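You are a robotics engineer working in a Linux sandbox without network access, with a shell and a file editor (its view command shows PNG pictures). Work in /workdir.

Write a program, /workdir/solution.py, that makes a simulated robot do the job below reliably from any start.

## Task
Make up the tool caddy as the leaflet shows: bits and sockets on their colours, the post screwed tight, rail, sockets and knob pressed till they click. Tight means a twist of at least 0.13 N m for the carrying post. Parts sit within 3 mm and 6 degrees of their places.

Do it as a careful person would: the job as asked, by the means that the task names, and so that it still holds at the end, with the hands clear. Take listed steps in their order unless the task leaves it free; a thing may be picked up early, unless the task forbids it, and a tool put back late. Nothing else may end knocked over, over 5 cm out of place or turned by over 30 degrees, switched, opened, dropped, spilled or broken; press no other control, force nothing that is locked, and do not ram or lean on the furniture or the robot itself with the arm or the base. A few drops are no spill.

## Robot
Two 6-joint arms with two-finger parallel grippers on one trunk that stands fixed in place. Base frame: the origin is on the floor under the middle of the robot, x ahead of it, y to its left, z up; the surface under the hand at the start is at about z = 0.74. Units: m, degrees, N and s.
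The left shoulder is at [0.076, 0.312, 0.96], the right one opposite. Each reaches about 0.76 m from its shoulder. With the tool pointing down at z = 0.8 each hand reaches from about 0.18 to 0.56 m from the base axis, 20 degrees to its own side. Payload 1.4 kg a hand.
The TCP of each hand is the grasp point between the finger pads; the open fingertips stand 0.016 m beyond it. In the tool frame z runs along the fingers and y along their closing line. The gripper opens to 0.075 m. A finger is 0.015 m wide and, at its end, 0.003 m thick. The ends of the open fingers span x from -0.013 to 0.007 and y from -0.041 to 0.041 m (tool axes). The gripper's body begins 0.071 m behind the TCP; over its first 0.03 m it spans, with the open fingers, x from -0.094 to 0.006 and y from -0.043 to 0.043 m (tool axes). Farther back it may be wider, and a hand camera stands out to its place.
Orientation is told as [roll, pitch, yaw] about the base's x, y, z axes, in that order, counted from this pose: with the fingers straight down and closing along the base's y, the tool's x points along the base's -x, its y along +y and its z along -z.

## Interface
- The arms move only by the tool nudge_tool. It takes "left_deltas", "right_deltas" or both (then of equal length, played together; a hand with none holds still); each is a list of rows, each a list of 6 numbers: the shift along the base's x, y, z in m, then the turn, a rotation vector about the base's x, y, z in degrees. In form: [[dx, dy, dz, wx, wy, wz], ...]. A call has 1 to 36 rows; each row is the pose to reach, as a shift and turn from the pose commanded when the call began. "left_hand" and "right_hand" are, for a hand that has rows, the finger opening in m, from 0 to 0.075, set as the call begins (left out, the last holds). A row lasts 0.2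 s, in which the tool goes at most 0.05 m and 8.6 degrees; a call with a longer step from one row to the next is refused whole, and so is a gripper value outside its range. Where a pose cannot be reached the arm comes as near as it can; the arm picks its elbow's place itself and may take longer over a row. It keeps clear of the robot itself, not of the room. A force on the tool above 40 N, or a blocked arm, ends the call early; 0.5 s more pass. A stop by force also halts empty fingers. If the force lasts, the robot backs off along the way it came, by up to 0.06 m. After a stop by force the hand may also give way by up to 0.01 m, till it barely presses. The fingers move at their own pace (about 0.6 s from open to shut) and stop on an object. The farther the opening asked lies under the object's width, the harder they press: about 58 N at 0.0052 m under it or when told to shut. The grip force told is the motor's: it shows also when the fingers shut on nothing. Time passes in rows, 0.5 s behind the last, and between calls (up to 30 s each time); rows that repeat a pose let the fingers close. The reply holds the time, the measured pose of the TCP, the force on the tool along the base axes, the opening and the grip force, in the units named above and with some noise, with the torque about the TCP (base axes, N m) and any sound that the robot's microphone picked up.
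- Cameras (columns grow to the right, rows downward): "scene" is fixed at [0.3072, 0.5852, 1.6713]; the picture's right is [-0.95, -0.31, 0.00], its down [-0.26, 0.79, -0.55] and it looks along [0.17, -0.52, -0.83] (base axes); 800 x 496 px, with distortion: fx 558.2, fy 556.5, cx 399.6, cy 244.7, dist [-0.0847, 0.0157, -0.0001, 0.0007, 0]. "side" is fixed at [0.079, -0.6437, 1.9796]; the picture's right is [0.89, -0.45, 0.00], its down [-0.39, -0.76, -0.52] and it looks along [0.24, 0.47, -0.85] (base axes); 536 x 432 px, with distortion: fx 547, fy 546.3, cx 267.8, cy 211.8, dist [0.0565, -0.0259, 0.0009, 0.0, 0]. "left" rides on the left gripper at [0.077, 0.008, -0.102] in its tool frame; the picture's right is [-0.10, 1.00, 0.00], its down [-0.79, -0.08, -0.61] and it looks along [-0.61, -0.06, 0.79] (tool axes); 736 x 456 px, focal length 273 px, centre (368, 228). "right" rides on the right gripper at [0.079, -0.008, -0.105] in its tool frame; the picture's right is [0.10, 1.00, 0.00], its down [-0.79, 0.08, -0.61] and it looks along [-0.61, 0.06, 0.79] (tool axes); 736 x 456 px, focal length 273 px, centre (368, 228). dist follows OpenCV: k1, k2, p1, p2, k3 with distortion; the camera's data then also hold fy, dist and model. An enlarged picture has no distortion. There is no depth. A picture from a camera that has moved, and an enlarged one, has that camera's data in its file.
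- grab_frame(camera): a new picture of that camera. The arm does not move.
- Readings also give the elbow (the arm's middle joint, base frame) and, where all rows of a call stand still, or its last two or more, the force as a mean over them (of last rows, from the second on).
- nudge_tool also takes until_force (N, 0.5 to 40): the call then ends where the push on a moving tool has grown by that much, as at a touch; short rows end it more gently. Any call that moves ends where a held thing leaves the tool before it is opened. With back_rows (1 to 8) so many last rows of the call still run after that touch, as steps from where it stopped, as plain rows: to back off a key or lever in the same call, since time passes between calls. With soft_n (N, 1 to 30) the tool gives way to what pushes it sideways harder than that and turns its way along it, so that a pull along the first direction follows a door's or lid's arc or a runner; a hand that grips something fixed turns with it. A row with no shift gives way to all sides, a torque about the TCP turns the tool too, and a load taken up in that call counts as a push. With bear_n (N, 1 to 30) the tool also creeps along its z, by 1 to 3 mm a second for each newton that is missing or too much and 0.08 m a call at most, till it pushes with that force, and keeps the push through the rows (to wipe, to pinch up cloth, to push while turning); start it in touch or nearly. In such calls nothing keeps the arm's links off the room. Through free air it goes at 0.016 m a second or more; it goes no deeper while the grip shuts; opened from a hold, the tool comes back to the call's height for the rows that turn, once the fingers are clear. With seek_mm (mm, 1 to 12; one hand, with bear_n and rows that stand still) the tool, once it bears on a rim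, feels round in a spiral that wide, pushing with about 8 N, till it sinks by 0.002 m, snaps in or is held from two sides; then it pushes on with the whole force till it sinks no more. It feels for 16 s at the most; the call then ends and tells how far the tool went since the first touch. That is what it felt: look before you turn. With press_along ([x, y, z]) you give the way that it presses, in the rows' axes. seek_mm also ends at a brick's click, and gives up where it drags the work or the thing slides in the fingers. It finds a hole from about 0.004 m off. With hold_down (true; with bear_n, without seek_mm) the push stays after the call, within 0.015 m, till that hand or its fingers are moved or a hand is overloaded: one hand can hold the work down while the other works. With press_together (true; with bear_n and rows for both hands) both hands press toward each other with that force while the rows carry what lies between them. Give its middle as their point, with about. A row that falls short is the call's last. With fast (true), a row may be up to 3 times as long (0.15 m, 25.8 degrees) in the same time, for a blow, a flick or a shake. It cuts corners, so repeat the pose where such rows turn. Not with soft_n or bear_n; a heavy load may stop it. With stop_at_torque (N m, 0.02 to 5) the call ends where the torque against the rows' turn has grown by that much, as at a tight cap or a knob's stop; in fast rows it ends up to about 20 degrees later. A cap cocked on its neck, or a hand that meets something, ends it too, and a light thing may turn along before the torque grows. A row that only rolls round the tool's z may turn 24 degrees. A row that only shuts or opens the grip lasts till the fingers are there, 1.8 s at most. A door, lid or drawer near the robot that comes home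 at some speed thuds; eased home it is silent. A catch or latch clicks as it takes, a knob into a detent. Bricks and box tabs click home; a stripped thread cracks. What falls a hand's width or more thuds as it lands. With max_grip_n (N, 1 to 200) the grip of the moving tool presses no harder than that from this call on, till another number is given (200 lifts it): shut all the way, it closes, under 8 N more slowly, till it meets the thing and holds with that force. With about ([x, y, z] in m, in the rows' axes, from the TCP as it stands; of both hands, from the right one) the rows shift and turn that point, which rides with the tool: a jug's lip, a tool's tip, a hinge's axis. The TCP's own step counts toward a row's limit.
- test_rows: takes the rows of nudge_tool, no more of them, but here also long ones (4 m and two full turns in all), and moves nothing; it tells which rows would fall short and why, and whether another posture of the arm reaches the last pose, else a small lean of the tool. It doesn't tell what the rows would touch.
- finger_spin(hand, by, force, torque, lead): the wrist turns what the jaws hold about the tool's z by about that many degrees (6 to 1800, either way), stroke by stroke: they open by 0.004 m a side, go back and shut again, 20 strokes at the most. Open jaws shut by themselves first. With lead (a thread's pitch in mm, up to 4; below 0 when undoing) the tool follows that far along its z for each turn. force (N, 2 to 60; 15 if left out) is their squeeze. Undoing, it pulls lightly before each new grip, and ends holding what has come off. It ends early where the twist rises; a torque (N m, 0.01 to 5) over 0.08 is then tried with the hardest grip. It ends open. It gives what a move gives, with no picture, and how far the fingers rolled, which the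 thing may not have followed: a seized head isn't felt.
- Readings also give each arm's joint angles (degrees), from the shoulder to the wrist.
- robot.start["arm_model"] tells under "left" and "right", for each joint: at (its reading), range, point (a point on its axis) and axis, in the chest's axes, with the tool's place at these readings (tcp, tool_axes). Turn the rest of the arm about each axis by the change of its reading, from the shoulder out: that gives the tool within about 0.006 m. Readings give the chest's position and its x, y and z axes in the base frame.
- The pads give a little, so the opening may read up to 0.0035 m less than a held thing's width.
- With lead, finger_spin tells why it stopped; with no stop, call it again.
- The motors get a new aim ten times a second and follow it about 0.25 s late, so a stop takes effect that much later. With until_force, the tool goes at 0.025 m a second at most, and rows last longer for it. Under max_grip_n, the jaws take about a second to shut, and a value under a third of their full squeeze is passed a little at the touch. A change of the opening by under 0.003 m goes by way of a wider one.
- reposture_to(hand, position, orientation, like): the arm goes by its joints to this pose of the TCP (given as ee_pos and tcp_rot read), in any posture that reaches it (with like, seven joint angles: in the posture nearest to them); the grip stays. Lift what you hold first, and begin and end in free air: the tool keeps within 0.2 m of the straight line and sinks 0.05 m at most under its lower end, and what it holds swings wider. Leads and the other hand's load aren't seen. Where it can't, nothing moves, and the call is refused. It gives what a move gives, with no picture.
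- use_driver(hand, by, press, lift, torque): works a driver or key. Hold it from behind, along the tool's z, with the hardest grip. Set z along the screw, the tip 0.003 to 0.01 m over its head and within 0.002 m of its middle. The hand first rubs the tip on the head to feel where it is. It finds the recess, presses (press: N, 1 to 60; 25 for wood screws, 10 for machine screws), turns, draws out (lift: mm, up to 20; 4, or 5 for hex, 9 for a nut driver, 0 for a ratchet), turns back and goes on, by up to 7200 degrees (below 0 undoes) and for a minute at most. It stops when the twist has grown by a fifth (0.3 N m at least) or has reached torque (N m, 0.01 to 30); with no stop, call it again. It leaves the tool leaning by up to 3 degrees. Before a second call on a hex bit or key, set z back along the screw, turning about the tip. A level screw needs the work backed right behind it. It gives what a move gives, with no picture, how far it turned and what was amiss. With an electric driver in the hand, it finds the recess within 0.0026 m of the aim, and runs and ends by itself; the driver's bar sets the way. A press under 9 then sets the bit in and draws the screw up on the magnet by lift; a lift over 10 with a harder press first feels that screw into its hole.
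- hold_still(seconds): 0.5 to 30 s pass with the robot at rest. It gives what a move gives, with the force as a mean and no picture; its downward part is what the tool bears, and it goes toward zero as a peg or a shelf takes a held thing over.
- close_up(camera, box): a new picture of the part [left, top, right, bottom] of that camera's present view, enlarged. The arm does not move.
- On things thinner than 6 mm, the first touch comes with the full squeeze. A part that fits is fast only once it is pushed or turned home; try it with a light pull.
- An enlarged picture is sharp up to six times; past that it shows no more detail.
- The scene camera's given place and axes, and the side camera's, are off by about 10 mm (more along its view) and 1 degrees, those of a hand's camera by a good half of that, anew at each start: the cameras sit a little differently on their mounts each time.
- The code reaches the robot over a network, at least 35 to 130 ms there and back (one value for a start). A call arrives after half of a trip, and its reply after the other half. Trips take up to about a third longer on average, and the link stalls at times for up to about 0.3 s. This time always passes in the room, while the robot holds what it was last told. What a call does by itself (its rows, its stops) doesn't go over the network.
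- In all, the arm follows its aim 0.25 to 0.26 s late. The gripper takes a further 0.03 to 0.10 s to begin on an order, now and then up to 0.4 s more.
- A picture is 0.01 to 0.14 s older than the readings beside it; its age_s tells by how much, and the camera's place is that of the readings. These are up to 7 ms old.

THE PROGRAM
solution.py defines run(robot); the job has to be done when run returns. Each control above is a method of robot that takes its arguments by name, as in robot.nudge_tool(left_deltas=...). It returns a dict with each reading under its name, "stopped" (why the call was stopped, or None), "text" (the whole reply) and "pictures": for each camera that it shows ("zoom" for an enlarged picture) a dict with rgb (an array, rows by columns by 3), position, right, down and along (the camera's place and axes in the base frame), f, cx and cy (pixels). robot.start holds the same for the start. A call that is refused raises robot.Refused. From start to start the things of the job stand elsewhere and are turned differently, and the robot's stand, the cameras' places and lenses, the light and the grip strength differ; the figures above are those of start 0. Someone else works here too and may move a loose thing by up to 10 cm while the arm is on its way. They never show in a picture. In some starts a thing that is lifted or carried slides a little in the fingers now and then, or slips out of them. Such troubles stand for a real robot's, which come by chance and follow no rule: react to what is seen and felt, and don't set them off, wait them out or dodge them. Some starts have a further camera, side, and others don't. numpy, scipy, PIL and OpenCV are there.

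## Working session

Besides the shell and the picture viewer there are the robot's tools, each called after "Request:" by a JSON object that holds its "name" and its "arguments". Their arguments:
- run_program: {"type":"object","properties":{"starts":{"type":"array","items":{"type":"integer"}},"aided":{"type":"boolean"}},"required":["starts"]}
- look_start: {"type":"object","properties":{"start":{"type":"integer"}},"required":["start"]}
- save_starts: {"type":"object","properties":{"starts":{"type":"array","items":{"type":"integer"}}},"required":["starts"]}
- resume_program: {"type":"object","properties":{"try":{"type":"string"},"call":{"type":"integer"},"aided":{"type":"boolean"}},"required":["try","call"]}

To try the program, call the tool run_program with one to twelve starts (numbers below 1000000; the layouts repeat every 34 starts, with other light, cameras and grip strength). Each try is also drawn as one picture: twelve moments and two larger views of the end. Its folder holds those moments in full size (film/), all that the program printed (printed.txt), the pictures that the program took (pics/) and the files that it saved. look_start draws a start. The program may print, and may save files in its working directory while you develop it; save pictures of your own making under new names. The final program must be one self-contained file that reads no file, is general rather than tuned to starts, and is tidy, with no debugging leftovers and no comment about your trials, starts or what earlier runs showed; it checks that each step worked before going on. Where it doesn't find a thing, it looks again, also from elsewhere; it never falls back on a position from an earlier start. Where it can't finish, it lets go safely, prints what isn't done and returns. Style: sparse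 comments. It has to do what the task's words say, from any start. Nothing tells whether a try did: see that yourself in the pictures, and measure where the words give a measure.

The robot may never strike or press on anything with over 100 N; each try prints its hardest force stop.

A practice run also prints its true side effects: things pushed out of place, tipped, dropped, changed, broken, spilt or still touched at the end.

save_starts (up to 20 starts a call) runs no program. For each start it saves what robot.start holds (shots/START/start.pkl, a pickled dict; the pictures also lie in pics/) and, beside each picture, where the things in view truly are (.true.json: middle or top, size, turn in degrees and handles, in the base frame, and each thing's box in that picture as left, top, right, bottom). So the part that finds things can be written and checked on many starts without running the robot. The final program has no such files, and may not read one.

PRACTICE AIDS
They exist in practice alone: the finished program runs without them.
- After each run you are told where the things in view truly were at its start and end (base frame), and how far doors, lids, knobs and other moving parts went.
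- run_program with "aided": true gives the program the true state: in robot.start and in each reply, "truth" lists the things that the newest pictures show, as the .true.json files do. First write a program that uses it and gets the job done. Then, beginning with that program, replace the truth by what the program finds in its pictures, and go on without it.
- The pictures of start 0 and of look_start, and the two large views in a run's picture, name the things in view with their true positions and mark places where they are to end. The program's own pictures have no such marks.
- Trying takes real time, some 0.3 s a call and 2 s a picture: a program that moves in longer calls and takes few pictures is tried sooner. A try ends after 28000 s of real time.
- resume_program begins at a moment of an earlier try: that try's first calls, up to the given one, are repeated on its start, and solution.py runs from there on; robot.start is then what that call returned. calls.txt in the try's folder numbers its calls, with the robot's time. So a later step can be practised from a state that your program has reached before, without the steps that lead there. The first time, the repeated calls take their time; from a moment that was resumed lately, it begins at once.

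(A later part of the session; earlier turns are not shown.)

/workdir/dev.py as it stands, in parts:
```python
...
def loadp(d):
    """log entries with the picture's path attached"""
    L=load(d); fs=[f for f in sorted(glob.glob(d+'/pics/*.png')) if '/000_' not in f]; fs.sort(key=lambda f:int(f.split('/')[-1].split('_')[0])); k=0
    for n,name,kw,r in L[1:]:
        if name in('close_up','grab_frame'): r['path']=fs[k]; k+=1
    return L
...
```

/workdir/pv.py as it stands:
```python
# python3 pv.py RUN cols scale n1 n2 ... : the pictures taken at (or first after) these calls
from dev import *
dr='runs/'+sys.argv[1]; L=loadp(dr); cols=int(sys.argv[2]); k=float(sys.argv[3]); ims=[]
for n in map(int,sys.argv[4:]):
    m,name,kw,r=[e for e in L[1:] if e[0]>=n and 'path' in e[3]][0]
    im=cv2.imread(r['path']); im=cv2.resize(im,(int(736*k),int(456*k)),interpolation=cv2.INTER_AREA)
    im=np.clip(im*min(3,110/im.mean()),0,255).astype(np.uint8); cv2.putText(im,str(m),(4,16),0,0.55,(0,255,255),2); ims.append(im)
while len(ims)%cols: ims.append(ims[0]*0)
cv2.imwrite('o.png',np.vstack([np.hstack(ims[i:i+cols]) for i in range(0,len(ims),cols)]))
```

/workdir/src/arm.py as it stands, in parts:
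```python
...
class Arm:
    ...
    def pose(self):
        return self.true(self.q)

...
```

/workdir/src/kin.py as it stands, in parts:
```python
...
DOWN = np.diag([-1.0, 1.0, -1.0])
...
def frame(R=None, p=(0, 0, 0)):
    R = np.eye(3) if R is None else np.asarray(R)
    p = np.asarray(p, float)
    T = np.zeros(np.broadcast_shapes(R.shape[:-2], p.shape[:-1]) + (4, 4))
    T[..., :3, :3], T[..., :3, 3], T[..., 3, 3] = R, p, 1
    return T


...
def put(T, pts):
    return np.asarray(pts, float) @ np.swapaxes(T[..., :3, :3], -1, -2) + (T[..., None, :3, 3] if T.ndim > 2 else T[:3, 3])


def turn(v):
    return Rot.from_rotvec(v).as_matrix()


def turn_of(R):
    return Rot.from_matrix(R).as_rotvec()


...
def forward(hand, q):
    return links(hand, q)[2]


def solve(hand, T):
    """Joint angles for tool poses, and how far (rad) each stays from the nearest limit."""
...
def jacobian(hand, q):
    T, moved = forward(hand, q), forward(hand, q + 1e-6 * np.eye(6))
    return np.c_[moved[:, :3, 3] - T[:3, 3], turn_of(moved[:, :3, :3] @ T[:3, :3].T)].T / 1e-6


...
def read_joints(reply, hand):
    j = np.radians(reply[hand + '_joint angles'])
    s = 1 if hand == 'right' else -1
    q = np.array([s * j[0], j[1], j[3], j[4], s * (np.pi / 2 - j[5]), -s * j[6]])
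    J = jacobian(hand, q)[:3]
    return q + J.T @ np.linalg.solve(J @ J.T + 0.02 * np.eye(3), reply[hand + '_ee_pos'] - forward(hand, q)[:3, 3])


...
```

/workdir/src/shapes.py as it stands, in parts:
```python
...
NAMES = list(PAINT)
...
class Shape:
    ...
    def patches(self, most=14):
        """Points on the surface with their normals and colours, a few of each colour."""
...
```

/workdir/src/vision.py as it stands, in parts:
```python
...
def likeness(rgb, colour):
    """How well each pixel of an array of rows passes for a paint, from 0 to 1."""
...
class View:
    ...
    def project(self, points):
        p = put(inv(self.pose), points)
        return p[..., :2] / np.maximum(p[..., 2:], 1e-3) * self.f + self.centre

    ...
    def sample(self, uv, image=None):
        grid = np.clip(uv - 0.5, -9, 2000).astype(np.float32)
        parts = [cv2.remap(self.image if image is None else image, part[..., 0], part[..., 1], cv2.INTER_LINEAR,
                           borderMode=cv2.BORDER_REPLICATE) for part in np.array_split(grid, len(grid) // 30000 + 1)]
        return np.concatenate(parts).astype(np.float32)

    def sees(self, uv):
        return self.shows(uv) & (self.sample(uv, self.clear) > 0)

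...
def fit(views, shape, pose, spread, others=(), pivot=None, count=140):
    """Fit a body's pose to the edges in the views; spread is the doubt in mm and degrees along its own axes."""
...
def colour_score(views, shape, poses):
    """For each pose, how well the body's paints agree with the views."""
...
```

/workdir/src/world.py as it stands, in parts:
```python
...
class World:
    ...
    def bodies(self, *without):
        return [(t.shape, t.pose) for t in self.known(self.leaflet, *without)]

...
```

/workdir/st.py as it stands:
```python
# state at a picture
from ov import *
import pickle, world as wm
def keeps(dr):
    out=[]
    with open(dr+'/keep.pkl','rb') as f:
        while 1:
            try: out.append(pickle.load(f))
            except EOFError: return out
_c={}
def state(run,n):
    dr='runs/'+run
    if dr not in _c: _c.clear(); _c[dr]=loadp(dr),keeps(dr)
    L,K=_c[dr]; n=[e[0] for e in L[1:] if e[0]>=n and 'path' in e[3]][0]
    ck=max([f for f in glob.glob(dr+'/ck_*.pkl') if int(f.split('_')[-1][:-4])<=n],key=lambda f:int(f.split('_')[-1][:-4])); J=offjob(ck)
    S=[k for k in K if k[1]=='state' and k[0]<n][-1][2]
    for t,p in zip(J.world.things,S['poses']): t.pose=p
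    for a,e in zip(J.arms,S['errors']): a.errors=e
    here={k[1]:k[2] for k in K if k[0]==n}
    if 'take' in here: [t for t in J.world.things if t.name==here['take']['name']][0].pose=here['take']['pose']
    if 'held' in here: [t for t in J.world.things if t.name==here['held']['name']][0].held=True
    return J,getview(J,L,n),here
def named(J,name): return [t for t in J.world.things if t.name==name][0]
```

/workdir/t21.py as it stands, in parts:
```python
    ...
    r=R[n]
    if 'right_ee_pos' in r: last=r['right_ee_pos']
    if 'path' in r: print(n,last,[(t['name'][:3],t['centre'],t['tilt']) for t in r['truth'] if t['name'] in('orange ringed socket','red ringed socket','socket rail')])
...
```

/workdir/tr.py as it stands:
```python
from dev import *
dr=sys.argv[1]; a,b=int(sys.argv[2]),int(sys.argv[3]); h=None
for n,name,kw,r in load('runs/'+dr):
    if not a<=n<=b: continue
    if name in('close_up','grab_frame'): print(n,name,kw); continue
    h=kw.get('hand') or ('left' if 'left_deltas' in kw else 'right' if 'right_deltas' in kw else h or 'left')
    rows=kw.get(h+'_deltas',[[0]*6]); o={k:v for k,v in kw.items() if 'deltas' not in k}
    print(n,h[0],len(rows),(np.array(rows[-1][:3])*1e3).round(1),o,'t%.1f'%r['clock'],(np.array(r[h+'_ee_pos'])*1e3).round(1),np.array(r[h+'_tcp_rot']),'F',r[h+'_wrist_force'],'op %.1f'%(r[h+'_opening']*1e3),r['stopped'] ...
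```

```bash
cd /workdir && cat > t27.py <<'E'
from st import *
rows=[]
for dr in sorted(glob.glob('runs/03[23]*')):
    last=None
    for n,tag,kw in keeps(dr):
        if tag=='take': first=True
        if tag=='held' and kw['name']==sys.argv[1] and first:
            first=False; p,h=kw['prior'],kw['hold']
            lean=np.degrees(np.arctan2(p[0,2],-p[2,2])); sw=np.degrees(np.arccos(min(1,p[2,:3]@h[2,:3])))
            rows.append((abs(p[0,3]*1e3),'%s:%d x%.0f z%.1f tooldir%.0f camside%+d swing %.0f'%(dr[-3:],n,p[0,3]*1e3,p[2,3]*1e3,lean,np.sign(p[0,0]),sw)))
for r in sorted(rows):
    if r[0]>8: print(r[1])
print(sum(r[0]<=8 for r in rows),'central')
E
python3 t27.py rail; python3 tr.py 033_start124 181 192 | cut -c1-200; python3 tr.py 033_start122 343 352 | cut -c1-220; python3 pv.py 033_start124 2 0.6 184 186
```

```text
120:497 x-15 z20.0 tooldir8 camside-1 swing 0
112:314 x-15 z20.4 tooldir8 camside-1 swing 0
119:341 x17 z26.7 tooldir-18 camside-1 swing 0
117:573 x-18 z28.1 tooldir-11 camside-1 swing 1
129:367 x-19 z28.3 tooldir-12 camside-1 swing 3
114:560 x-19 z28.5 tooldir-12 camside-1 swing 1
131:405 x27 z18.0 tooldir-8 camside-1 swing 19
132:360 x-28 z17.7 tooldir8 camside+1 swing 1
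126:311 x-28 z18.1 tooldir8 camside+1 swing 1
133:545 x28 z19.5 tooldir-8 camside-1 swing 25
127:353 x28 z17.8 tooldir-8 camside-1 swing 1
122:354 x-28 z18.5 tooldir8 camside+1 swing 30
123:413 x-29 z20.6 tooldir8 camside+1 swing 1
125:347 x29 z17.4 tooldir-8 camside-1 swing 1
128:366 x-29 z18.1 tooldir8 camside+1 swing 18
114:411 x37 z17.0 tooldir-0 camside-1 swing 23
114:497 x37 z17.6 tooldir-0 camside-1 swing 35
121:319 x37 z20.1 tooldir-8 camside-1 swing 0
117:451 x37 z21.4 tooldir-8 camside-1 swing 42
117:368 x37 z20.5 tooldir-8 camside-1 swing 40
111:355 x38 z20.7 tooldir-8 camside-1 swing 0
110:345 x38 z19.6 tooldir-8 camside-1 swing 0
113:414 x38 z19.5 tooldir-8 camside-1 swing 0
114:350 x38 z17.3 tooldir-0 camside-1 swing 26
117:307 x38 z19.1 tooldir-8 camside-1 swing 36
115:490 x38 z21.4 tooldir-8 camside-1 swing 1
112:331 x38 z17.5 tooldir0 camside-1 swing 0
117:513 x39 z21.1 tooldir-8 camside-1 swing 47
120:514 x-45 z20.0 tooldir0 camside+1 swing 2
15 central
181 close_up {'camera': 'left', 'box': [108, 0, 628, 322]}
182 l 13 [-185.9  313.1  128.7] {'fast': True, 'left_hand': 0.0} t275.8 [271.4 449.6 958.3] [ 0.5  1.2 38.3] F [0.9, 0.9, 0.4] op 0.0 
183 r 7 [ 242.3   24.8 -137.7] {'fast': True, 'right_hand': 0.0507} t277.9 [ 529.9 -427.4  818.5] [ -0.7 -14.5 -11.3] F [-6.3, 2.3, -0.9] op 50.6 
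184 close_up {'camera': 'right', 'box': [126, 60, 604, 356]}
185 r 1 [0. 0. 0.] {} t278.8 [ 536.5 -428.7  824.6] [ -0.8 -15.7 -11.2] F [-0.5, -0.1, 0.7] op 50.6 
186 close_up {'camera': 'right', 'box': [126, 60, 604, 356]}
187 r 5 [ -2.7   1.4 133.1] {} t280.9 [ 561.9 -431.9  966.7] [ -1.3 -23.1 -10.9] F [0.8, 0.0, -1.0] op 50.6 
188 r 9 [65.6  6.6  6.2] {'fast': True, 'right_hand': 0.0} t283.1 [ 643.6 -428.3  919.2] [ 24.7 -18.  -98.8] F [-2.6, -0.1, -0.8] op 0.0 stopped in row 9 (right hand): the force on the tool passed its
189 r 1 [0. 0. 0.] {'hand': 'right', 'position': [0.6436, -0.4283, 0.9192], 'orientation': [24.7, -18.0, -98.8], 'like': [-12.4, 59.3, 0.0, 33.6, 60.5, 104.7, 79.0]} t284.0 [ 641.5 -428.5  904. ] [ 23
190 r 3 [-12.3   2.9  42.8] {} t285.6 [ 628.2 -427.2  922.3] [ 22.  -17.8 -98.2] F [6.8, -2.1, 2.1] op 0.0 stopped in row 3 (right hand): the force on the tool passed its limit at 40 N (the readings a
191 r 1 [0. 0. 0.] {'hand': 'right', 'position': [0.6282, -0.4272, 0.9223], 'orientation': [22.0, -17.8, -98.2], 'like': [-12.6, 57.0, 0.0, 36.1, 62.8, 104.8, 79.0]} t286.4 [ 624.7 -426.6  908.9] [ 19
192 r 3 [-9.3  2.3 39.6] {} t287.7 [ 629.3 -426.6  954.9] [ 24.8 -18.  -99.1] F [-25.6, 5.5, -11.1] op 0.0  stops so far: 2, the hardest at 40 N
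343 r 1 [0.4 1.2 1.3] {} t567.9 [333.8 109.3 771.9] [  0.4   8.  -30.2] F [-1.1, -1.9, 0.5] op 40.2 
344 r 3 [ -0.3  -0.2 -12.3] {} t569.0 [334.9 110.8 763.1] [  0.7   7.9 -30.2] F [0.4, -0.3, 1.0] op 40.2 
345 r 2 [-1.1 -1.3 -2.8] {} t570.0 [333.8 109.2 760.2] [  0.6   8.  -30.2] F [0.6, 1.0, 1.5] op 40.2 
346 r 1 [0. 0. 0.] {'right_hand': 0.0} t571.0 [333.4 108.7 760.1] [  0.4   8.  -30.2] F [0.5, 0.2, 0.5] op 23.1 
347 r 9 [ 20.9  21.6 214.4] {} t573.8 [354.6 128.7 962.1] [ 12.7   5.1 -28.7] F [-3.2, -3.3, -2.0] op 23.1 
348 r 20 [ 121.1 -149.6   -1.1] {} t578.4 [472.6 -18.4 965.6] [-13.6  -3.7  89.6] F [-0.9, 0.2, -1.2] op 23.1 
349 r 9 [ -47.1  -38.4 -169.8] {} t580.9 [455.3 -39.6 863.7] [-10.8   5.9  91.4] F [-0.7, 5.5, 17.2] op 23.1 
350 r 1 [0. 0. 0.] {'hand': 'right', 'position': [0.4553, -0.0396, 0.8637], 'orientation': [-10.8, 5.9, 91.4], 'like': [41.4, 51.6, 0.0, 58.6, 65.1, 101.4, -51.0]} t581.8 [456.2 -39.1 866.9] [-11.3   6.3  91.5] F [-3.9, 
351 r 5 [ 2.5  1.6 86. ] {} t583.7 [456.7 -37.9 947.7] [-11.2   5.5  91.6] F [-4.1, -3.2, -1.6] op 23.1 
352 r 4 [16.5 17.6 -5.3] {} t585.0 [473.4 -19.3 944.8] [-11.9  -1.3  89.8] F [-1.1, -0.8, -2.3] op 23.1 
```

View /workdir/runs/033_start124/film.png

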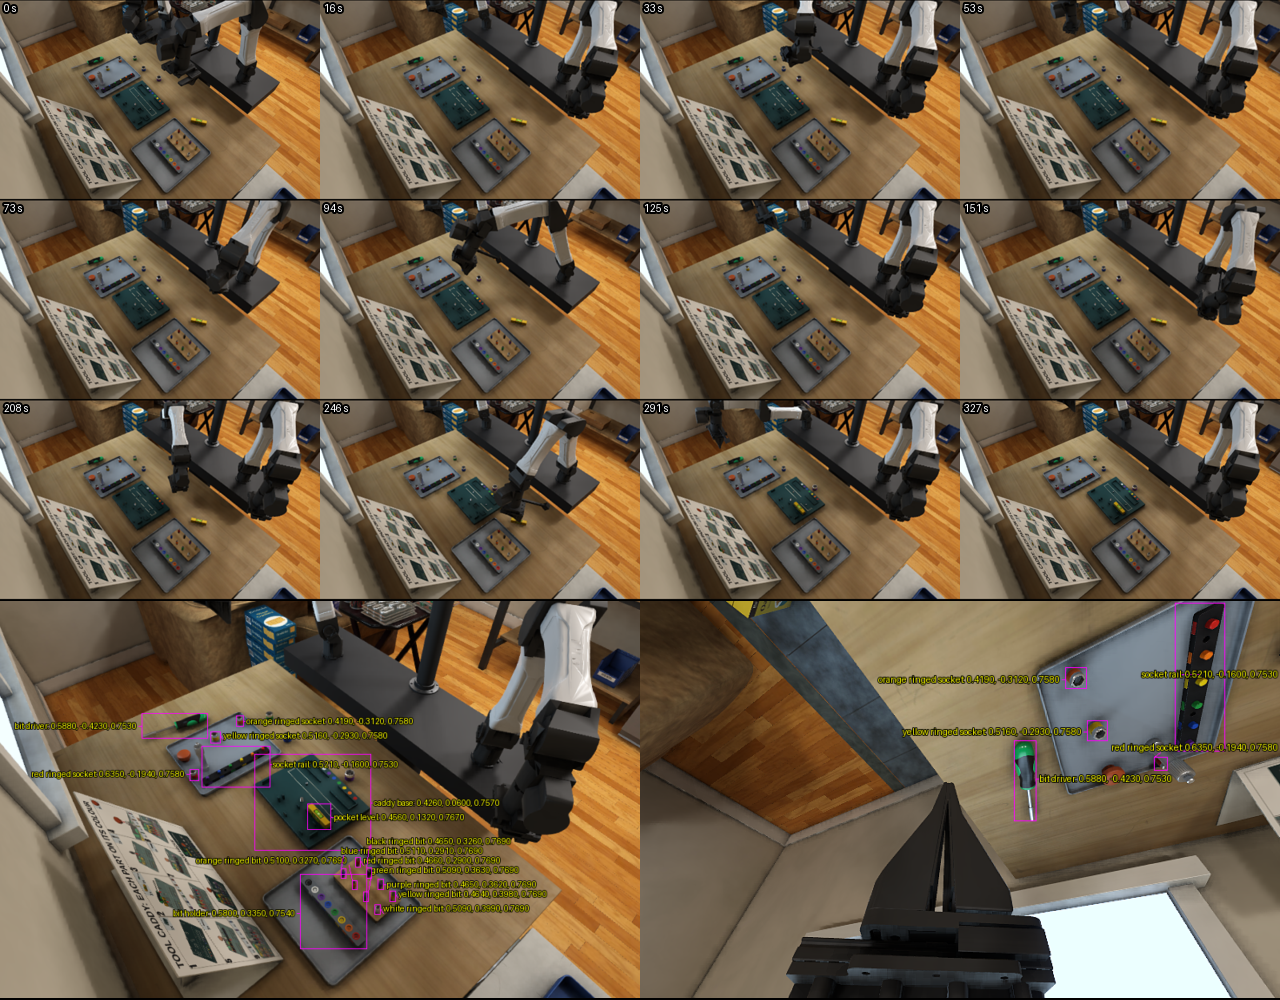

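```bash
cd /workdir && python3 - <<'E'
from st import *
L=loadp('runs/033_start124')
for e in L[1:]:
    if e[0]>=187 and 'right_ee_pos' in e[3]:
        r=e[3]; print(e[0],e[1][:6],np.round(r['right_ee_pos'],3),np.round(r['right_joint angles']).astype(int)[[0,1,3,4,5,6]],np.round(r['right_wrist_force']).astype(int),(r['stopped'] or '')[11:60].replace('(right hand): the force on the tool',''))
print([e for e in L[1:] if e[0]==188][0][3]['text'][:500])
print([e for e in L[1:] if e[0]==192][0][3]['text'][-300:])
E
```

```text
187 nudge_ [ 0.562 -0.432  0.967] [-14  51  34  71  90  -3] [ 1  0 -1] 
188 nudge_ [ 0.644 -0.428  0.919] [-12  59  34  60 105  79] [-3  0 -1] row 9  passed 
189 repost [ 0.642 -0.428  0.904] [-12  61  34  61 105  79] [ 6 -1  1] 
190 nudge_ [ 0.628 -0.427  0.922] [-13  57  36  63 105  79] [ 7 -2  2] row 3  passed 
191 repost [ 0.625 -0.427  0.909] [-13  59  34  65 105  79] [ 1 -1  0] 
192 nudge_ [ 0.629 -0.427  0.955] [-12  55  33  65 105  79] [-26   6 -11] 
193 nudge_ [ 0.639 -0.427  0.94 ] [-12  56  35  61 105  80] [ 4 -1  0] row 2  passed 
194 repost [ 0.633 -0.426  0.913] [-12  59  34  63 105  80] [ 2 -1 -1] 
195 nudge_ [ 0.627 -0.426  0.945] [-12  55  35  64 105  80] [-23   5 -10] 
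196 nudge_ [ 0.623 -0.424  0.9  ] [-12  58  38  63 105  82] [ 9 -2 -1] row 3  passed 
197 repost [ 0.618 -0.425  0.878] [-12  61  36  65 105  82] [ 2 -1  0] 
198 nudge_ [ 0.632 -0.426  0.918] [-12  59  33  65 105  82] [ 2 -1 -2] row 3  passed 
199 repost [ 0.632 -0.428  0.916] [-12  59  34  64 105  82] [1 0 0] 
200 nudge_ [ 0.626 -0.425  0.908] [-12  59  35  64 105  82] [ 1  0 -2] row 3  passed 
201 repost [ 0.626 -0.426  0.894] [-12  61  33  65 105  82] [ 6 -1  0] 
202 nudge_ [ 0.627 -0.427  0.918] [-12  58  35  64 105  82] [-7  2 -3] row 3  passed 
203 repost [ 0.626 -0.426  0.913] [-12  59  34  65 105  82] [2 0 0] 
204 nudge_ [ 0.628 -0.427  0.898] [-12  61  34  64 105  82] [-1  1  0] row 3  passed 
205 repost [ 0.625 -0.427  0.886] [-13  62  34  65 105  82] [-2  0 -1] 
206 nudge_ [ 0.629 -0.428  0.893] [-13  61  35  63 105  82] [3 0 0] row 3  passed 
207 repost [ 0.628 -0.427  0.89 ] [-12  61  34  64 105  82] [ 8 -1  1] 
208 nudge_ [ 0.633 -0.428  0.913] [-12  59  35  63 105  82] [2 0 0] row 3  passed 
209 repost [ 0.631 -0.428  0.906] [-13  60  34  64 105  82] [-4  1  0] 
210 nudge_ [ 0.627 -0.424  0.911] [-12  59  34  65 105  82] [ 5 -2  1] row 3  passed 
211 repost [ 0.624 -0.425  0.896] [-12  60  34  65 105  82] [-3  0 -1] 
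212 nudge_ [ 0.626 -0.425  0.912] [-12  59  35  65 105  82] [-3  2 -1] row 3  passed 
213 repost [ 0.625 -0.426  0.911] [-12  59  35  65 105  82] [ 4 -1  1] 
214 nudge_ [ 0.63  -0.426  0.941] [-12  56  34  64 105  82] [-33   7 -15] 
215 nudge_ [ 0.637 -0.427  0.931] [-12  57  36  61 105  82] [ 4 -1  1] row 2  passed 
216 repost [ 0.632 -0.426  0.902] [-12  60  34  64 105  82] [3 0 0] 
217 nudge_ [ 0.624 -0.427  0.903] [-13  60  34  66 105  82] [-8  1 -3] row 2  passed 
218 repost [ 0.624 -0.427  0.901] [-13  60  35  65 105  82] [ 6 -1  1] 
219 nudge_ [ 0.623 -0.425  0.926] [-12  56  37  64 105  82] [-29   6 -14] 
220 nudge_ [ 0.622 -0.423  0.902] [-12  58  38  64 105  83] [4 0 0] row 1  passed 
221 repost [ 0.613 -0.422  0.865] [-12  62  38  65 105  83] [ 6 -1 -1] 
222 nudge_ [ 0.628 -0.426  0.96 ] [-12  54  34  66 105  83] [-19   4  -9] 
223 nudge_ [ 0.63  -0.426  0.929] [-12  56  36  63 105  83] [ 4 -1  0] row 2  passed 
224 repost [ 0.626 -0.426  0.913] [-12  59  34  65 105  83] [-1  0 -1] 
225 nudge_ [ 0.63  -0.426  0.945] [-12  56  34  65 105  84] [-34   7 -15] 
226 nudge_ [ 0.636 -0.428  0.925] [-12  58  35  62 105  83] [2 0 0] row 1 (right hand): the arm was blocked; the comm
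227 repost [ 0.634 -0.428  0.912] [-12  59  35  63 105  83] [ 4 -1  2] 
228 nudge_ [ 0.293 -0.447  0.961] [-32   5 103  66  90   1] [ 2 -1  2] 
clock: 283.1
left_ee_pos: [0.2707, 0.4493, 0.9585]
left_tcp_rot: [0.6, 1.4, 38.4]
left_wrist_force: [0.4, -0.7, 0.9]
left_wrist_torque: [-0.01, 0.01, -0.03]
left_opening: 0.0
left_grasp_force: 39.9
left_joint angles: [-35.5, 8.1, 0.0, 101.1, 72.3, 90.5, 2.9]
left_elbow: [0.1045, 0.3334, 1.2223]
right_ee_pos: [0.6436, -0.4283, 0.9192]
right_tcp_rot: [24.7, -18.0, -98.8]
right_wrist_force: [-2.6, -0.1, -0.8]
right_wrist_torque: [-0.06, -0.05, -0.05]
right_opening: 0.0
right_grasp_force: 0.0
right_
 [-12.5, 55.1, 0.0, 33.3, 64.8, 104.8, 79.1]
right_elbow: [0.2925, -0.3496, 1.1122]
right joints allow a turn about the tool's z of: [30.0, 0.0]
chest position: [-0.0001, -0.0001, 0.96]
chest axes: [[1.0, 0.0, 0.0001], [0.0, 1.0, -0.0001], [-0.0001, 0.0001, 1.0]]
stops so far: 2, the hardest at 40 N
```

View /workdir/o.png

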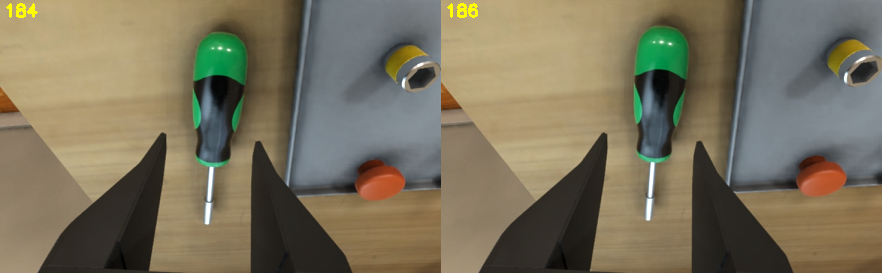

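```bash
cd /workdir && cat > t28.py <<'E'
from st import *
for dr in sorted(glob.glob('runs/03[23]*')):
    L=loadp(dr); o=dr[-3:]
    for h in ('left','right'):
        T=[];Fm=[];E=[];prev=None
        for e in L[1:]:
            r=e[3]
            if h+'_ee_pos' not in r or e[1]!='nudge_tool' or h+'_deltas' not in e[2]: continue
            q=read_joints(r,h); J=jacobian(h,q); tau=J.T@np.r_[r[h+'_wrist_force'],r[h+'_wrist_torque']]
            T.append(tau[2]); E.append(np.degrees(q[2])); Fm.append(np.linalg.norm(r[h+'_wrist_force']))
        T,E,Fm=map(np.array,(T,E,Fm)); k=E<45
        o+=' | %s tau3 %.2f %.2f minE %.0f n<36 %d maxF %.0f'%(h[0],*np.percentile(T,[2,98]),E.min(),(E<36).sum(),Fm[k].max(initial=0))
    print(o)
E
python3 t28.py; cat > t29.py <<'E'
from st import *
for a in sys.argv[1:]:
    run,n=a.split(':'); J,v,here=state(run,int(n)); W=J.world; t=named(J,here['take']['name'])
    f=fit([v],t.shape,t.pose,[3,3,.6,.4,.4,2.4],W.bodies(t),count=140)
    pts,nrm,col=t.shape.patches(); uv=v.project(put(f.pose,pts)); rgb=v.sample(uv[None]); lk=likeness(rgb,col)[0]
    to=v.eye-put(f.pose,pts); sl=((nrm@f.pose[:3,:3].T)*to).sum(1)/np.linalg.norm(to,axis=1); w=v.sees(uv[None])[0]*(sl>.3)
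    hsv=cv2.cvtColor(rgb.astype(np.float32),cv2.COLOR_RGB2HSV)[0]
    print(a,t.name,'support %.2f n %d paint %.2f'%(f.support,f.count,colour_score([v],t.shape,f.pose[None])[0]),[(NAMES[c],int((w*(col==c)).sum()),round(float(lk[w&(col==c)].mean()),2),np.median(hsv[w&(col==c)],0).round(2).tolist()) for c in np.unique(col) if (w&(col==c)).any()])
E
grep -H "not where" runs/033*/dbg.txt | cut -c1-100; sed -n 1,32p src/shapes.py
```

```text
110 | l tau3 -1.61 1.53 minE 30 n<36 5 maxF 8 | r tau3 -1.57 1.55 minE 22 n<36 18 maxF 8
111 | l tau3 -1.93 1.72 minE 17 n<36 12 maxF 8 | r tau3 -1.67 1.58 minE 18 n<36 36 maxF 9
112 | l tau3 -1.56 1.49 minE 24 n<36 4 maxF 7 | r tau3 -1.92 1.71 minE 27 n<36 7 maxF 7
113 | l tau3 -1.75 1.94 minE 24 n<36 13 maxF 8 | r tau3 -1.74 1.42 minE 17 n<36 19 maxF 9
114 | l tau3 -2.06 1.53 minE 24 n<36 36 maxF 8 | r tau3 -1.62 1.64 minE 23 n<36 7 maxF 8
115 | l tau3 -1.88 1.66 minE 19 n<36 22 maxF 9 | r tau3 -1.56 1.46 minE 23 n<36 16 maxF 9
116 | l tau3 -1.38 1.71 minE 31 n<36 1 maxF 7 | r tau3 -1.96 1.62 minE 23 n<36 3 maxF 7
117 | l tau3 -1.32 1.43 minE 27 n<36 6 maxF 8 | r tau3 -1.43 1.65 minE 23 n<36 19 maxF 8
118 | l tau3 -0.71 0.87 minE 34 n<36 1 maxF 7 | r tau3 -1.84 1.73 minE 25 n<36 1 maxF 8
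119 | l tau3 -1.96 1.64 minE 21 n<36 11 maxF 7 | r tau3 -1.89 1.61 minE 20 n<36 11 maxF 8
120 | l tau3 -1.63 1.55 minE 21 n<36 31 maxF 9 | r tau3 -1.67 1.45 minE 22 n<36 23 maxF 7
121 | l tau3 -1.91 1.56 minE 19 n<36 10 maxF 8 | r tau3 -1.90 1.50 minE 23 n<36 9 maxF 7
122 | l tau3 -1.27 1.36 minE 24 n<36 1 maxF 5 | r tau3 -1.43 1.58 minE 22 n<36 17 maxF 8
123 | l tau3 -1.84 1.56 minE 22 n<36 13 maxF 8 | r tau3 -2.36 1.34 minE 22 n<36 11 maxF 8
124 | l tau3 -1.89 1.46 minE 40 n<36 0 maxF 3 | r tau3 -1.53 9.77 minE 33 n<36 19 maxF 38
125 | l tau3 -1.64 1.54 minE 18 n<36 17 maxF 8 | r tau3 -1.63 1.27 minE 21 n<36 8 maxF 9
126 | l tau3 -1.75 1.78 minE 28 n<36 5 maxF 6 | r tau3 -1.81 1.56 minE 20 n<36 22 maxF 8
127 | l tau3 -1.68 1.62 minE 20 n<36 9 maxF 7 | r tau3 -1.74 1.66 minE 24 n<36 9 maxF 7
128 | l tau3 -0.88 1.63 minE 45 n<36 0 maxF 0 | r tau3 -1.74 1.62 minE 22 n<36 9 maxF 8
129 | l tau3 -1.08 1.15 minE 43 n<36 0 maxF 3 | r tau3 -1.80 1.37 minE 21 n<36 4 maxF 6
130 | l tau3 -1.21 1.57 minE 36 n<36 1 maxF 5 | r tau3 -1.51 1.75 minE 22 n<36 7 maxF 9
131 | l tau3 -1.62 1.64 minE 24 n<36 2 maxF 8 | r tau3 -1.39 1.49 minE 27 n<36 2 maxF 5
132 | l tau3 -1.84 1.67 minE 23 n<36 9 maxF 8 | r tau3 -1.64 1.38 minE 19 n<36 18 maxF 9
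133 | l tau3 -1.52 1.23 minE 23 n<36 2 maxF 9 | r tau3 -1.43 1.38 minE 22 n<36 2 maxF 6
runs/033_start124/dbg.txt: 186 TROUBLE driver it is not where it was
runs/033_start125/dbg.txt: 806 TROUBLE white bit it is not where it was
runs/033_start125/dbg.txt: 848 TROUBLE white bit it is not where it was
runs/033_start127/dbg.txt: 101 TROUBLE level it is not where it was
runs/033_start128/dbg.txt:  65 TROUBLE base it is not where it was
runs/033_start130/dbg.txt: 307 TROUBLE knob it is not where it was
runs/033_start132/dbg.txt: 115 TROUBLE driver it is not where it was
runs/033_start133/dbg.txt: 261 TROUBLE driver it is not where it was
import numpy as np
from scipy.spatial import ConvexHull
from kin import *

MM = 0.001
TABLE = 0.74
# Each paint: a typical colour, then its range of hue, saturation and value.
PAINT = {
    'red': ((175, 35, 35), (-7, 5, 0.6, 1, 30, 255)),
    'orange': ((205, 100, 30), (18, 27, 0.7, 1, 50, 255)),
    'yellow': ((200, 175, 30), (45, 56, 0.66, 1, 50, 255)),
    'green': ((40, 140, 60), (112, 146, 0.52, 1, 25, 255)),
    'blue': ((35, 75, 190), (217, 238, 0.48, 1, 30, 255)),
    'purple': ((100, 50, 160), (255, 304, 0.4, 1, 25, 255)),
    'white': ((205, 208, 205), (-180, 360, 0, 0.24, 115, 255)),
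    'black': ((30, 32, 35), (-180, 360, 0, 0.45, 0, 52)),
    'teal': ((42, 82, 90), (165, 203, 0.3, 0.7, 15, 150)),
    'grey': ((85, 90, 98), (-180, 360, 0, 0.24, 28, 125)),
    'amber': ((190, 140, 20), (37.5, 47, 0.8, 1, 50, 255)),
    'lime': ((130, 175, 35), (62, 95, 0.4, 1, 50, 255)),
    'brick': ((175, 75, 45), (8, 17, 0.55, 0.88, 50, 255)),
    'mint': ((25, 170, 95), (128, 156, 0.55, 1, 35, 255)),
    'wood': ((160, 120, 70), (26, 52, 0.3, 0.74, 25, 230)),
    'tray': ((120, 135, 150), (-180, 360, 0, 0.27, 45, 230)),
    'dark': ((45, 45, 42), (-180, 360, 0, 0.5, 0, 70)),
    'steel': ((140, 145, 148), (-180, 360, 0, 0.42, 30, 255)),
    'mixed': ((0, 0, 0), (-180, 360, 0, 1, 0, 255)),
}
NAMES = list(PAINT)
COLOURS = NAMES[:8]
STEEL, MIXED = NAMES.index('steel'), NAMES.index('mixed')
```

```bash
cd /workdir && python3 - <<'E'
from st import *
from scipy.spatial.transform import Rotation as Rot
for run in ('033_start124','033_start123'):
    L=loadp('runs/'+run); am=L[0][3]['arm_model']['right']
    print({k:(v if k not in('joints',) else [(j.get('range')) for j in v]) for k,v in am.items()} if isinstance(am,dict) else am)
L=loadp('runs/033_start124')
cmd=None
for e in L[1:]:
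    r=e[3]
    if e[0]<189 or e[0]>199 or 'right_ee_pos' not in r: continue
    if e[1]=='reposture_to': cmd=frame(Rot.from_euler('xyz',e[2]['orientation'],degrees=True).as_matrix()@DOWN,e[2]['position']); tg=[cmd]
    else:
        tg=[frame(turn(np.radians(w[3:]))@cmd[:3,:3],cmd[:3,3]+w[:3]) for w in np.array(e[2]['right_deltas'])]; cmd=tg[-1]
    q=read_joints(r,'right'); tau=jacobian('right',q).T@np.r_[r['right_wrist_force'],r['right_wrist_torque']]
    print(e[0],'cmd',np.degrees(solve('right',cmd)[0]).round(0),'elbows',[int(np.degrees(solve('right',t)[0][2])) for t in tg],'meas',np.degrees(q).round(0),'tau',tau.round(1))
E
ls runs/033_start124/film | tail -4
```

```text
{'at': [33.31, 20.14, 0.0, 81.01, 79.16, 89.46, 33.14], 'range': [[-148.0, 173.0], [-88.0, 118.0], [0.0, 0.0], [2.0, 175.0], [-88.0, 88.0], [2.0, 178.0], [-118.0, 118.0]], 'point': [[0.06, -0.3, -0.0409], [0.0767, -0.289, 0.0], [0.0767, -0.289, 0.0], [0.1527, -0.2391, 0.2479], [0.3632, -0.1007, 0.2594], [0.3959, -0.0793, 0.1852], [0.3626, -0.1008, 0.1501]], 'axis': [[0.0, 0.0, 1.0], [-0.5491, 0.8357, 0.0], [0.0, 0.0, 0.0], [-0.5491, 0.8357, 0.0], [-0.5491, 0.8357, 0.0], [-0.8357, -0.5491, 0.0053], [-0.0095, 0.0049, -0.9999]], 'slides': [False, False, False, False, False, False, False], 'tcp': [0.3173, -0.1003, 0.0195], 'tool_axes': [[-1.0, -0.0028, 0.0095], [-0.0028, 1.0, 0.0049], [-0.0095, 0.0049, -0.9999]]}
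{'at': [-25.75, 5.44, 0.0, 104.06, 70.43, 90.62, -25.82], 'range': [[-148.0, 173.0], [-88.0, 118.0], [0.0, 0.0], [2.0, 175.0], [-88.0, 88.0], [2.0, 178.0], [-118.0, 118.0]], 'point': [[0.06, -0.3, -0.0409], [0.078, -0.3087, 0.0], [0.078, -0.3087, 0.0], [0.1006, -0.3195, 0.2628], [0.3266, -0.4286, 0.2376], [0.3623, -0.4458, 0.1636], [0.3266, -0.429, 0.1283]], 'axis': [[0.0, 0.0, 1.0], [0.4344, 0.9007, 0.0], [0.0, 0.0, 0.0], [0.4344, 0.9007, 0.0], [0.4344, 0.9007, 0.0], [-0.9007, 0.4344, -0.0012], [-0.0036, -0.0104, -0.9999]], 'slides': [False, False, False, False, False, False, False], 'tcp': [0.2821, -0.4304, -0.0026], 'tool_axes': [[-1.0, -0.0012, 0.0036], [-0.0012, 0.9999, -0.0104], [-0.0036, -0.0104, -0.9999]]}
189 cmd [-12.  59.  34.  60. -15. -79.] elbows [33] meas [-12.  61.  34.  61. -15. -79.] tau [ 0.3 -0.9 -1.5 -1.6  0.1 -0.3]
190 cmd [-12.  58.  25.  70. -15. -79.] elbows [26, 25, 25] meas [-13.  57.  36.  63. -15. -79.] tau [-0.3 -1.4 -2.  -1.8 -0.1 -0.3]
191 cmd [-13.  57.  36.  63. -15. -79.] elbows [36] meas [-13.  59.  34.  65. -15. -79.] tau [-0.3 -0.3 -0.4 -0.3 -0.1 -0.1]
192 cmd [-13.  58.  25.  73. -15. -79.] elbows [30, 25, 25] meas [-12.  55.  33.  65. -15. -79.] tau [-0.1  6.1  7.6  6.7 -0.1  1.2]
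193 cmd [-12.  57.  25.  79. -16. -85.] elbows [25, 25, 25] meas [-12.  56.  35.  61. -15. -80.] tau [ 0.1 -0.2 -0.7 -0.9  0.  -0.2]
194 cmd [-12.  56.  35.  61. -15. -80.] elbows [35] meas [-12.  59.  34.  63. -15. -80.] tau [-0.2  0.4 -0.  -0.3 -0.  -0. ]
195 cmd [-12.  58.  25.  69. -15. -80.] elbows [26, 25] meas [-13.  55.  35.  64. -15. -80.] tau [-0.2  5.9  7.3  6.2 -0.1  1. ]
196 cmd [-12.  57.  25.  79. -16. -85.] elbows [25, 25, 25] meas [-12.  58.  38.  63. -15. -82.] tau [-0.1 -0.2 -1.6 -2.1  0.  -0.3]
197 cmd [-12.  58.  38.  63. -15. -82.] elbows [37] meas [-12.  61.  36.  65. -15. -82.] tau [-0.3 -0.  -0.4 -0.5 -0.1 -0.1]
198 cmd [-12.  58.  25.  76. -15. -82.] elbows [29, 25, 25] meas [-12.  59.  33.  65. -15. -82.] tau [-0.1  0.8  0.1 -0.4 -0.1 -0. ]
199 cmd [-12.  59.  33.  65. -15. -82.] elbows [32] meas [-13.  59.  34.  64. -15. -82.] tau [ 0.3 -0.1 -0.2 -0.2  0.1 -0.1]
08_208s.png
09_246s.png
10_291s.png
11_327s.png
```

```bash
cd /workdir && python3 - <<'E'
from st import *
im=cv2.imread('runs/033_start124/film/10_291s.png'); print(im.shape)
h,w=im.shape[:2]; cv2.imwrite('o.png',cv2.resize(im[:h//2,:w*2//3],None,fx=2,fy=2))
L=loadp('runs/033_start124')
for e in L[1:]:
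    if e[0] in (190,192,195,226): print(e[0],e[3]['right_wrist_torque'],e[3]['right_wrist_force'],[l for l in e[3]['text'].split('\n') if not l.startswith(('left','chest','right_'))])
# all postures seen without trouble, with large q4 and rolled hand
rows=[]
for dr in sorted(glob.glob('runs/03[23]*')):
    if '124' in dr: continue
    for e in loadp(dr)[1:]:
        if e[1]=='nudge_tool':
            for h in ('left','right'):
                if h+'_deltas' in e[2]: rows.append(np.degrees(read_joints(e[3],h)))
Q=np.array(rows)
print('max q4 by q6 (cols) and q5 (rows)')
for a in (-40,-25,-10,5,20):
    print(a,[int(Q[(Q[:,4]>a)&(Q[:,4]<=a+15)&(Q[:,5]>b)&(Q[:,5]<=b+20),3].max(initial=-1)) for b in range(-120,120,20)])
E
```

```text
(400, 640, 3)
190 [-0.02, 0.05, 0.0] [6.8, -2.1, 2.1] ['clock: 285.6', "right joints allow a turn about the tool's z of: [30.0, -10.0]", 'stops so far: 2, the hardest at 40 N', 'stopped in row 3 (right hand): the force on the tool passed its limit at 40 N (the readings are from after the stop); the commanded pose is now the measured one']
192 [-0.11, -0.3, 0.03] [-25.6, 5.5, -11.1] ['clock: 287.7', "right joints allow a turn about the tool's z of: [30.0, 0.0]", 'stops so far: 2, the hardest at 40 N']
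195 [-0.03, -0.13, -0.05] [-23.0, 4.9, -10.2] ['clock: 290.6', "right joints allow a turn about the tool's z of: [30.0, 0.0]", 'stops so far: 3, the hardest at 40 N']
226 [-0.02, -0.05, 0.04] [1.5, -0.4, -0.3] ['clock: 323.3', "right joints allow a turn about the tool's z of: [30.0, -10.0]", 'stops so far: 17, the hardest at 40 N', 'stopped in row 1 (right hand): the arm was blocked; the commanded pose is now the measured one']
max q4 by q6 (cols) and q5 (rows)
-40 [77, 81, 86, 74, 64, 58, -1, 4, 68, 48, 78, 44]
-25 [79, 77, 81, 83, 84, 71, 78, 87, 85, 77, 85, 88]
-10 [89, 86, 85, 88, 88, 88, 88, 89, 87, 87, 87, 87]
5 [87, 87, 86, 88, 85, 77, 85, 84, 86, 83, 88, 82]
20 [79, 84, 87, -1, 72, 76, 77, 74, 79, 77, 83, 80]
```

View /workdir/o.png

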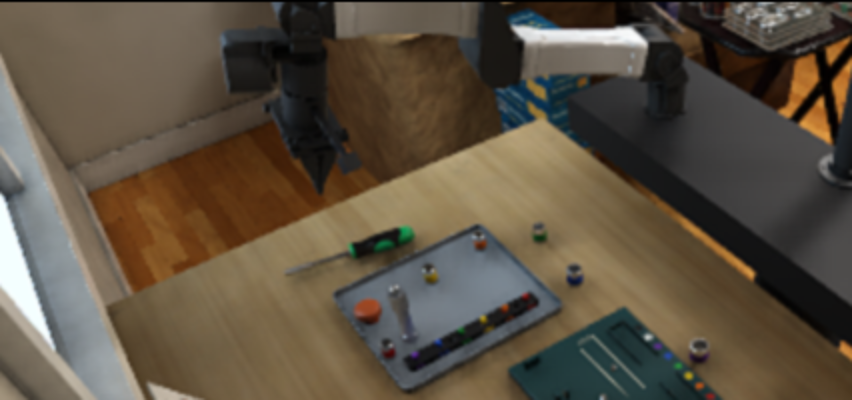

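```bash
cd /workdir && (sed '/^import\|^from/!b' src/kin.py; cat <<'E'

def run(robot):
    h='right'; r=robot.start
    def show(tag,r,cmd):
        print(tag,'cmd',np.degrees(cmd).round(0),'meas',np.degrees(read_joints(r,h)).round(0),np.round(r[h+'_wrist_force']).astype(int),(r['stopped'] or '')[:20], [l[:150] for l in r['text'].split('\n') if 'reach' in l or 'short' in l])
    def relax(r):
        r2=robot.reposture_to(hand=h,position=list(r[h+'_ee_pos']),orientation=list(r[h+'_tcp_rot']),like=list(r[h+'_joint angles']))
        return r2,read_joints(r,h)
    r,order=relax(r)
    def go(goal,tag):
        nonlocal r,order
        goal=np.radians(goal); n=int(abs(goal-order).max()/0.045)+2; n=min(n,34)
        path=np.linspace(order,goal,n+1)[1:]; path=np.vstack([path,path[-1]])
        s,P=forward(h,order),forward(h,path)
        rows=np.c_[P[:,:3,3]-s[:3,3],np.degrees(turn_of(P[:,:3,:3]@s[:3,:3].T))]
        r=robot.nudge_tool(right_deltas=rows.tolist()); order=goal
        if tag or r['stopped']: show(tag,r,goal)
        if r['stopped']: r,order=relax(r)
    for q1,q2,q4,q5,q6 in [(-13,55,70,0,0),(-13,55,70,-15,-79),(-13,55,50,-15,-79),(-13,35,70,-15,-79),(-35,55,70,-15,-79),(5,55,70,0,-79),(-13,55,70,0,-40)]:
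        go([q1,q2-12,55,q4-10,q5,q6],'')
        go([q1,q2,25,q4,q5,q6],'try')
        go([q1,q2-12,55,q4-10,q5,q6],'')
E
) > solution.py; sed -n 1,3p runs/033_start124/calls.txt | cut -c1-150; sed -n 185,190p runs/033_start124/calls.txt | cut -c1-100
```

```text
1 2.2 s nudge_tool
2 4.2 s nudge_tool
3 5.6 s nudge_tool
185 278.8 s nudge_tool
186 278.8 s close_up
187 280.9 s nudge_tool
188 283.1 s nudge_tool
189 284.0 s reposture_to
190 285.6 s nudge_tool
```

Request:
{"name": "resume_program", "arguments": {"try": "033_start124", "call": 187}}

```text
start 124: the program ran to its end; ended at 352 s after 23 calls; force stops 1, the hardest at 40 N; side effects: none; picture: runs/034_start124/film.png
truly, at the start (base frame, m): caddy base middle [0.506, 0.035, 0.757], turned -91.0 degrees; bit holder middle [0.58, 0.335, 0.754], turned -89.0 degrees; red ringed bit middle [0.466, 0.29, 0.769], turned -89.0 degrees; orange ringed bit middle [0.51, 0.327, 0.769], turned -89.0 degrees; yellow ringed bit middle [0.464, 0.398, 0.769], turned -89.0 degrees; green ringed bit middle [0.509, 0.363, 0.769], turned -89.0 degrees; blue ringed bit middle [0.511, 0.291, 0.769], turned -89.0 degrees; purple ringed bit middle [0.465, 0.362, 0.769], turned -89.0 degrees; white ringed bit middle [0.509, 0.399, 0.769], turned -89.0 degrees; black ringed bit middle [0.465, 0.326, 0.769], turned -89.0 degrees; pocket level middle [0.349, 0.302, 0.751], turned 126.0 degrees; bit driver middle [0.588, -0.423, 0.753], turned -101.0 degrees; socket rail middle [0.521, -0.16, 0.753], turned 0.0 degrees; red ringed socket middle [0.635, -0.194, 0.758], turned 92.0 degrees; orange ringed socket middle [0.419, -0.312, 0.758], turned 110.0 degrees; yellow ringed socket middle [0.516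, -0.293, 0.758], turned -116.0 degrees
truly, at the end (base frame, m): caddy base middle [0.428, 0.06, 0.757], turned -91.0 degrees; bit holder middle [0.58, 0.335, 0.754], turned -89.0 degrees; red ringed bit middle [0.466, 0.29, 0.769], turned -89.0 degrees; orange ringed bit middle [0.51, 0.327, 0.769], turned -89.0 degrees; yellow ringed bit middle [0.464, 0.398, 0.769], turned -89.0 degrees; green ringed bit middle [0.509, 0.363, 0.769], turned -89.0 degrees; blue ringed bit middle [0.511, 0.291, 0.769], turned -89.0 degrees; purple ringed bit middle [0.465, 0.362, 0.769], turned -89.0 degrees; white ringed bit middle [0.509, 0.399, 0.769], turned -89.0 degrees; black ringed bit middle [0.465, 0.326, 0.769], turned -89.0 degrees; pocket level middle [0.457, 0.132, 0.767], turned 89.0 degrees; bit driver middle [0.588, -0.423, 0.753], turned -101.0 degrees; socket rail middle [0.521, -0.16, 0.753], turned 0.0 degrees; red ringed socket middle [0.635, -0.194, 0.758], turned 92.0 degrees; orange ringed socket middle [0.419, -0.312, 0.758], turned 110.0 degrees; yellow ringed socket middle [0.516, -0.293, 0.758], turned -116.0 degrees
try cmd [-13.  55.  25.  70.   0.   0.] meas [-13.  53.  32.  64.   0.   0.] [-18   4  -9]  []
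try cmd [-13.  55.  25.  70. -15. -79.] meas [-13.  52.  32.  63. -15. -79.] [-21   4 -10]  []
try cmd [-13.  55.  25.  50. -15. -79.] meas [-13.  52.  33.  48. -15. -79.] [-19   5 -10]  []
try cmd [-13.  35.  25.  70. -15. -79.] meas [-13.  33.  29.  68. -15. -79.] [-4  2 -4]  []
try cmd [-35.  55.  25.  70. -15. -79.] meas [-35.  53.  30.  66. -15. -79.] [-6  3 -4]  []
try cmd [  5.  55.  25.  70.   0. -79.] meas [  5.  54.  31.  64.   0. -79.] [-23  -2 -12]  []
try cmd [-13.  55.  25.  70.   0. -40.] meas [-13.  55.  31.  64.   0. -40.] [-28   6 -14]  []
 cmd [-13.  43.  55.  60.   0. -40.] meas [-13.  56.  33.  62.   0. -40.] [ 4 -1  0] stopped in row 2 (ri []
```

```bash
cd /workdir && python3 - <<'E'
from st import *
from scipy.spatial.transform import Rotation as Rot
rows=[]
for dr in sorted(glob.glob('runs/03[23]*')):
    if '124' in dr: continue
    L=loadp(dr); cmd={h:forward(h,read_joints(L[0][3],h)) for h in ('left','right')}
    for e in L[1:]:
        r=e[3]
        if e[1]=='reposture_to': cmd[e[2]['hand']]=frame(Rot.from_euler('xyz',e[2]['orientation'],degrees=True).as_matrix()@DOWN,e[2]['position'])
        if e[1]=='nudge_tool':
            for h in ('left','right'):
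                if h+'_deltas' in e[2]:
                    w=np.array(e[2][h+'_deltas'])[-1]; cmd[h]=frame(turn(np.radians(w[3:]))@cmd[h][:3,:3],cmd[h][:3,3]+w[:3])
                    qc=np.degrees(solve(h,cmd[h])[0]); q=np.degrees(read_joints(r,h))
                    if qc[2]<34: rows.append((qc[1],qc[2],q[2]-qc[2],np.linalg.norm(r[h+'_wrist_force']),int(dr[-3:]),e[0]))
R=np.array(rows); print(len(R))
for a in range(20,100,8):
    for b,c in ((0,27),(27,34)):
        k=(R[:,0]>=a)&(R[:,0]<a+8)&(R[:,1]>=b)&(R[:,1]<c)
        if k.any(): print('q2',a,'q3',b,c,'n',k.sum(),'elbow lag',np.percentile(R[k,2],[0,50,100]).round(1),'F',np.percentile(R[k,3],[50,100]).round(0),sorted(set(R[k,4].astype(int).tolist()))[:8])
E
```

```text
442
q2 44 q3 27 34 n 1 elbow lag [-1.1 -1.1 -1.1] F [0. 0.] [112]
q2 52 q3 0 27 n 88 elbow lag [-8.2  0.2 27.7] F [3. 7.] [111, 112, 113, 114, 115, 117, 119, 120]
q2 52 q3 27 34 n 48 elbow lag [-6.1  0.3  3.6] F [4. 8.] [110, 111, 112, 113, 114, 115, 117, 119]
q2 60 q3 0 27 n 174 elbow lag [-8.   0.4  6.8] F [4. 8.] [110, 111, 112, 113, 114, 115, 116, 117]
q2 60 q3 27 34 n 47 elbow lag [-4.1  0.8 26.2] F [4. 8.] [110, 111, 114, 115, 116, 117, 119, 120]
q2 68 q3 0 27 n 16 elbow lag [-2.8  0.   4.7] F [5. 8.] [111, 113, 115, 117, 120, 122, 125, 126]
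q2 68 q3 27 34 n 23 elbow lag [-2.   0.5  2.1] F [3. 7.] [111, 113, 114, 115, 117, 120, 122, 126]
q2 76 q3 0 27 n 17 elbow lag [-2.2  1.1  3. ] F [5. 7.] [111, 120, 122, 125, 132]
q2 76 q3 27 34 n 23 elbow lag [-0.8  1.   3.3] F [5. 9.] [111, 113, 120, 122, 126]
q2 84 q3 27 34 n 5 elbow lag [-0.5  0.8  3.2] F [3. 9.] [120, 122]
```

```bash
cd /workdir && python3 - <<'E'
s=open('solution.py').read()
i=s.index("    for q1,q2,q4")
s=s[:i]+'''    for q1,q2,q4 in [(-50,55,70),(-35,62,60),(-25,55,70),(-13,20,70),(-13,42,70),(-13,70,45),(-13,76,30),(20,55,70),(35,55,70)]:
        go([q1,q2-17,60,q4-10,0,0],'')
        go([q1,q2-5,35,q4-5,0,0],'half')
        go([q1,q2,25,q4,0,0],'try ')
        go([q1,q2-17,60,q4-10,0,0],'')
'''
open('solution.py','w').write(s)
E
```

```text
(no output)
```

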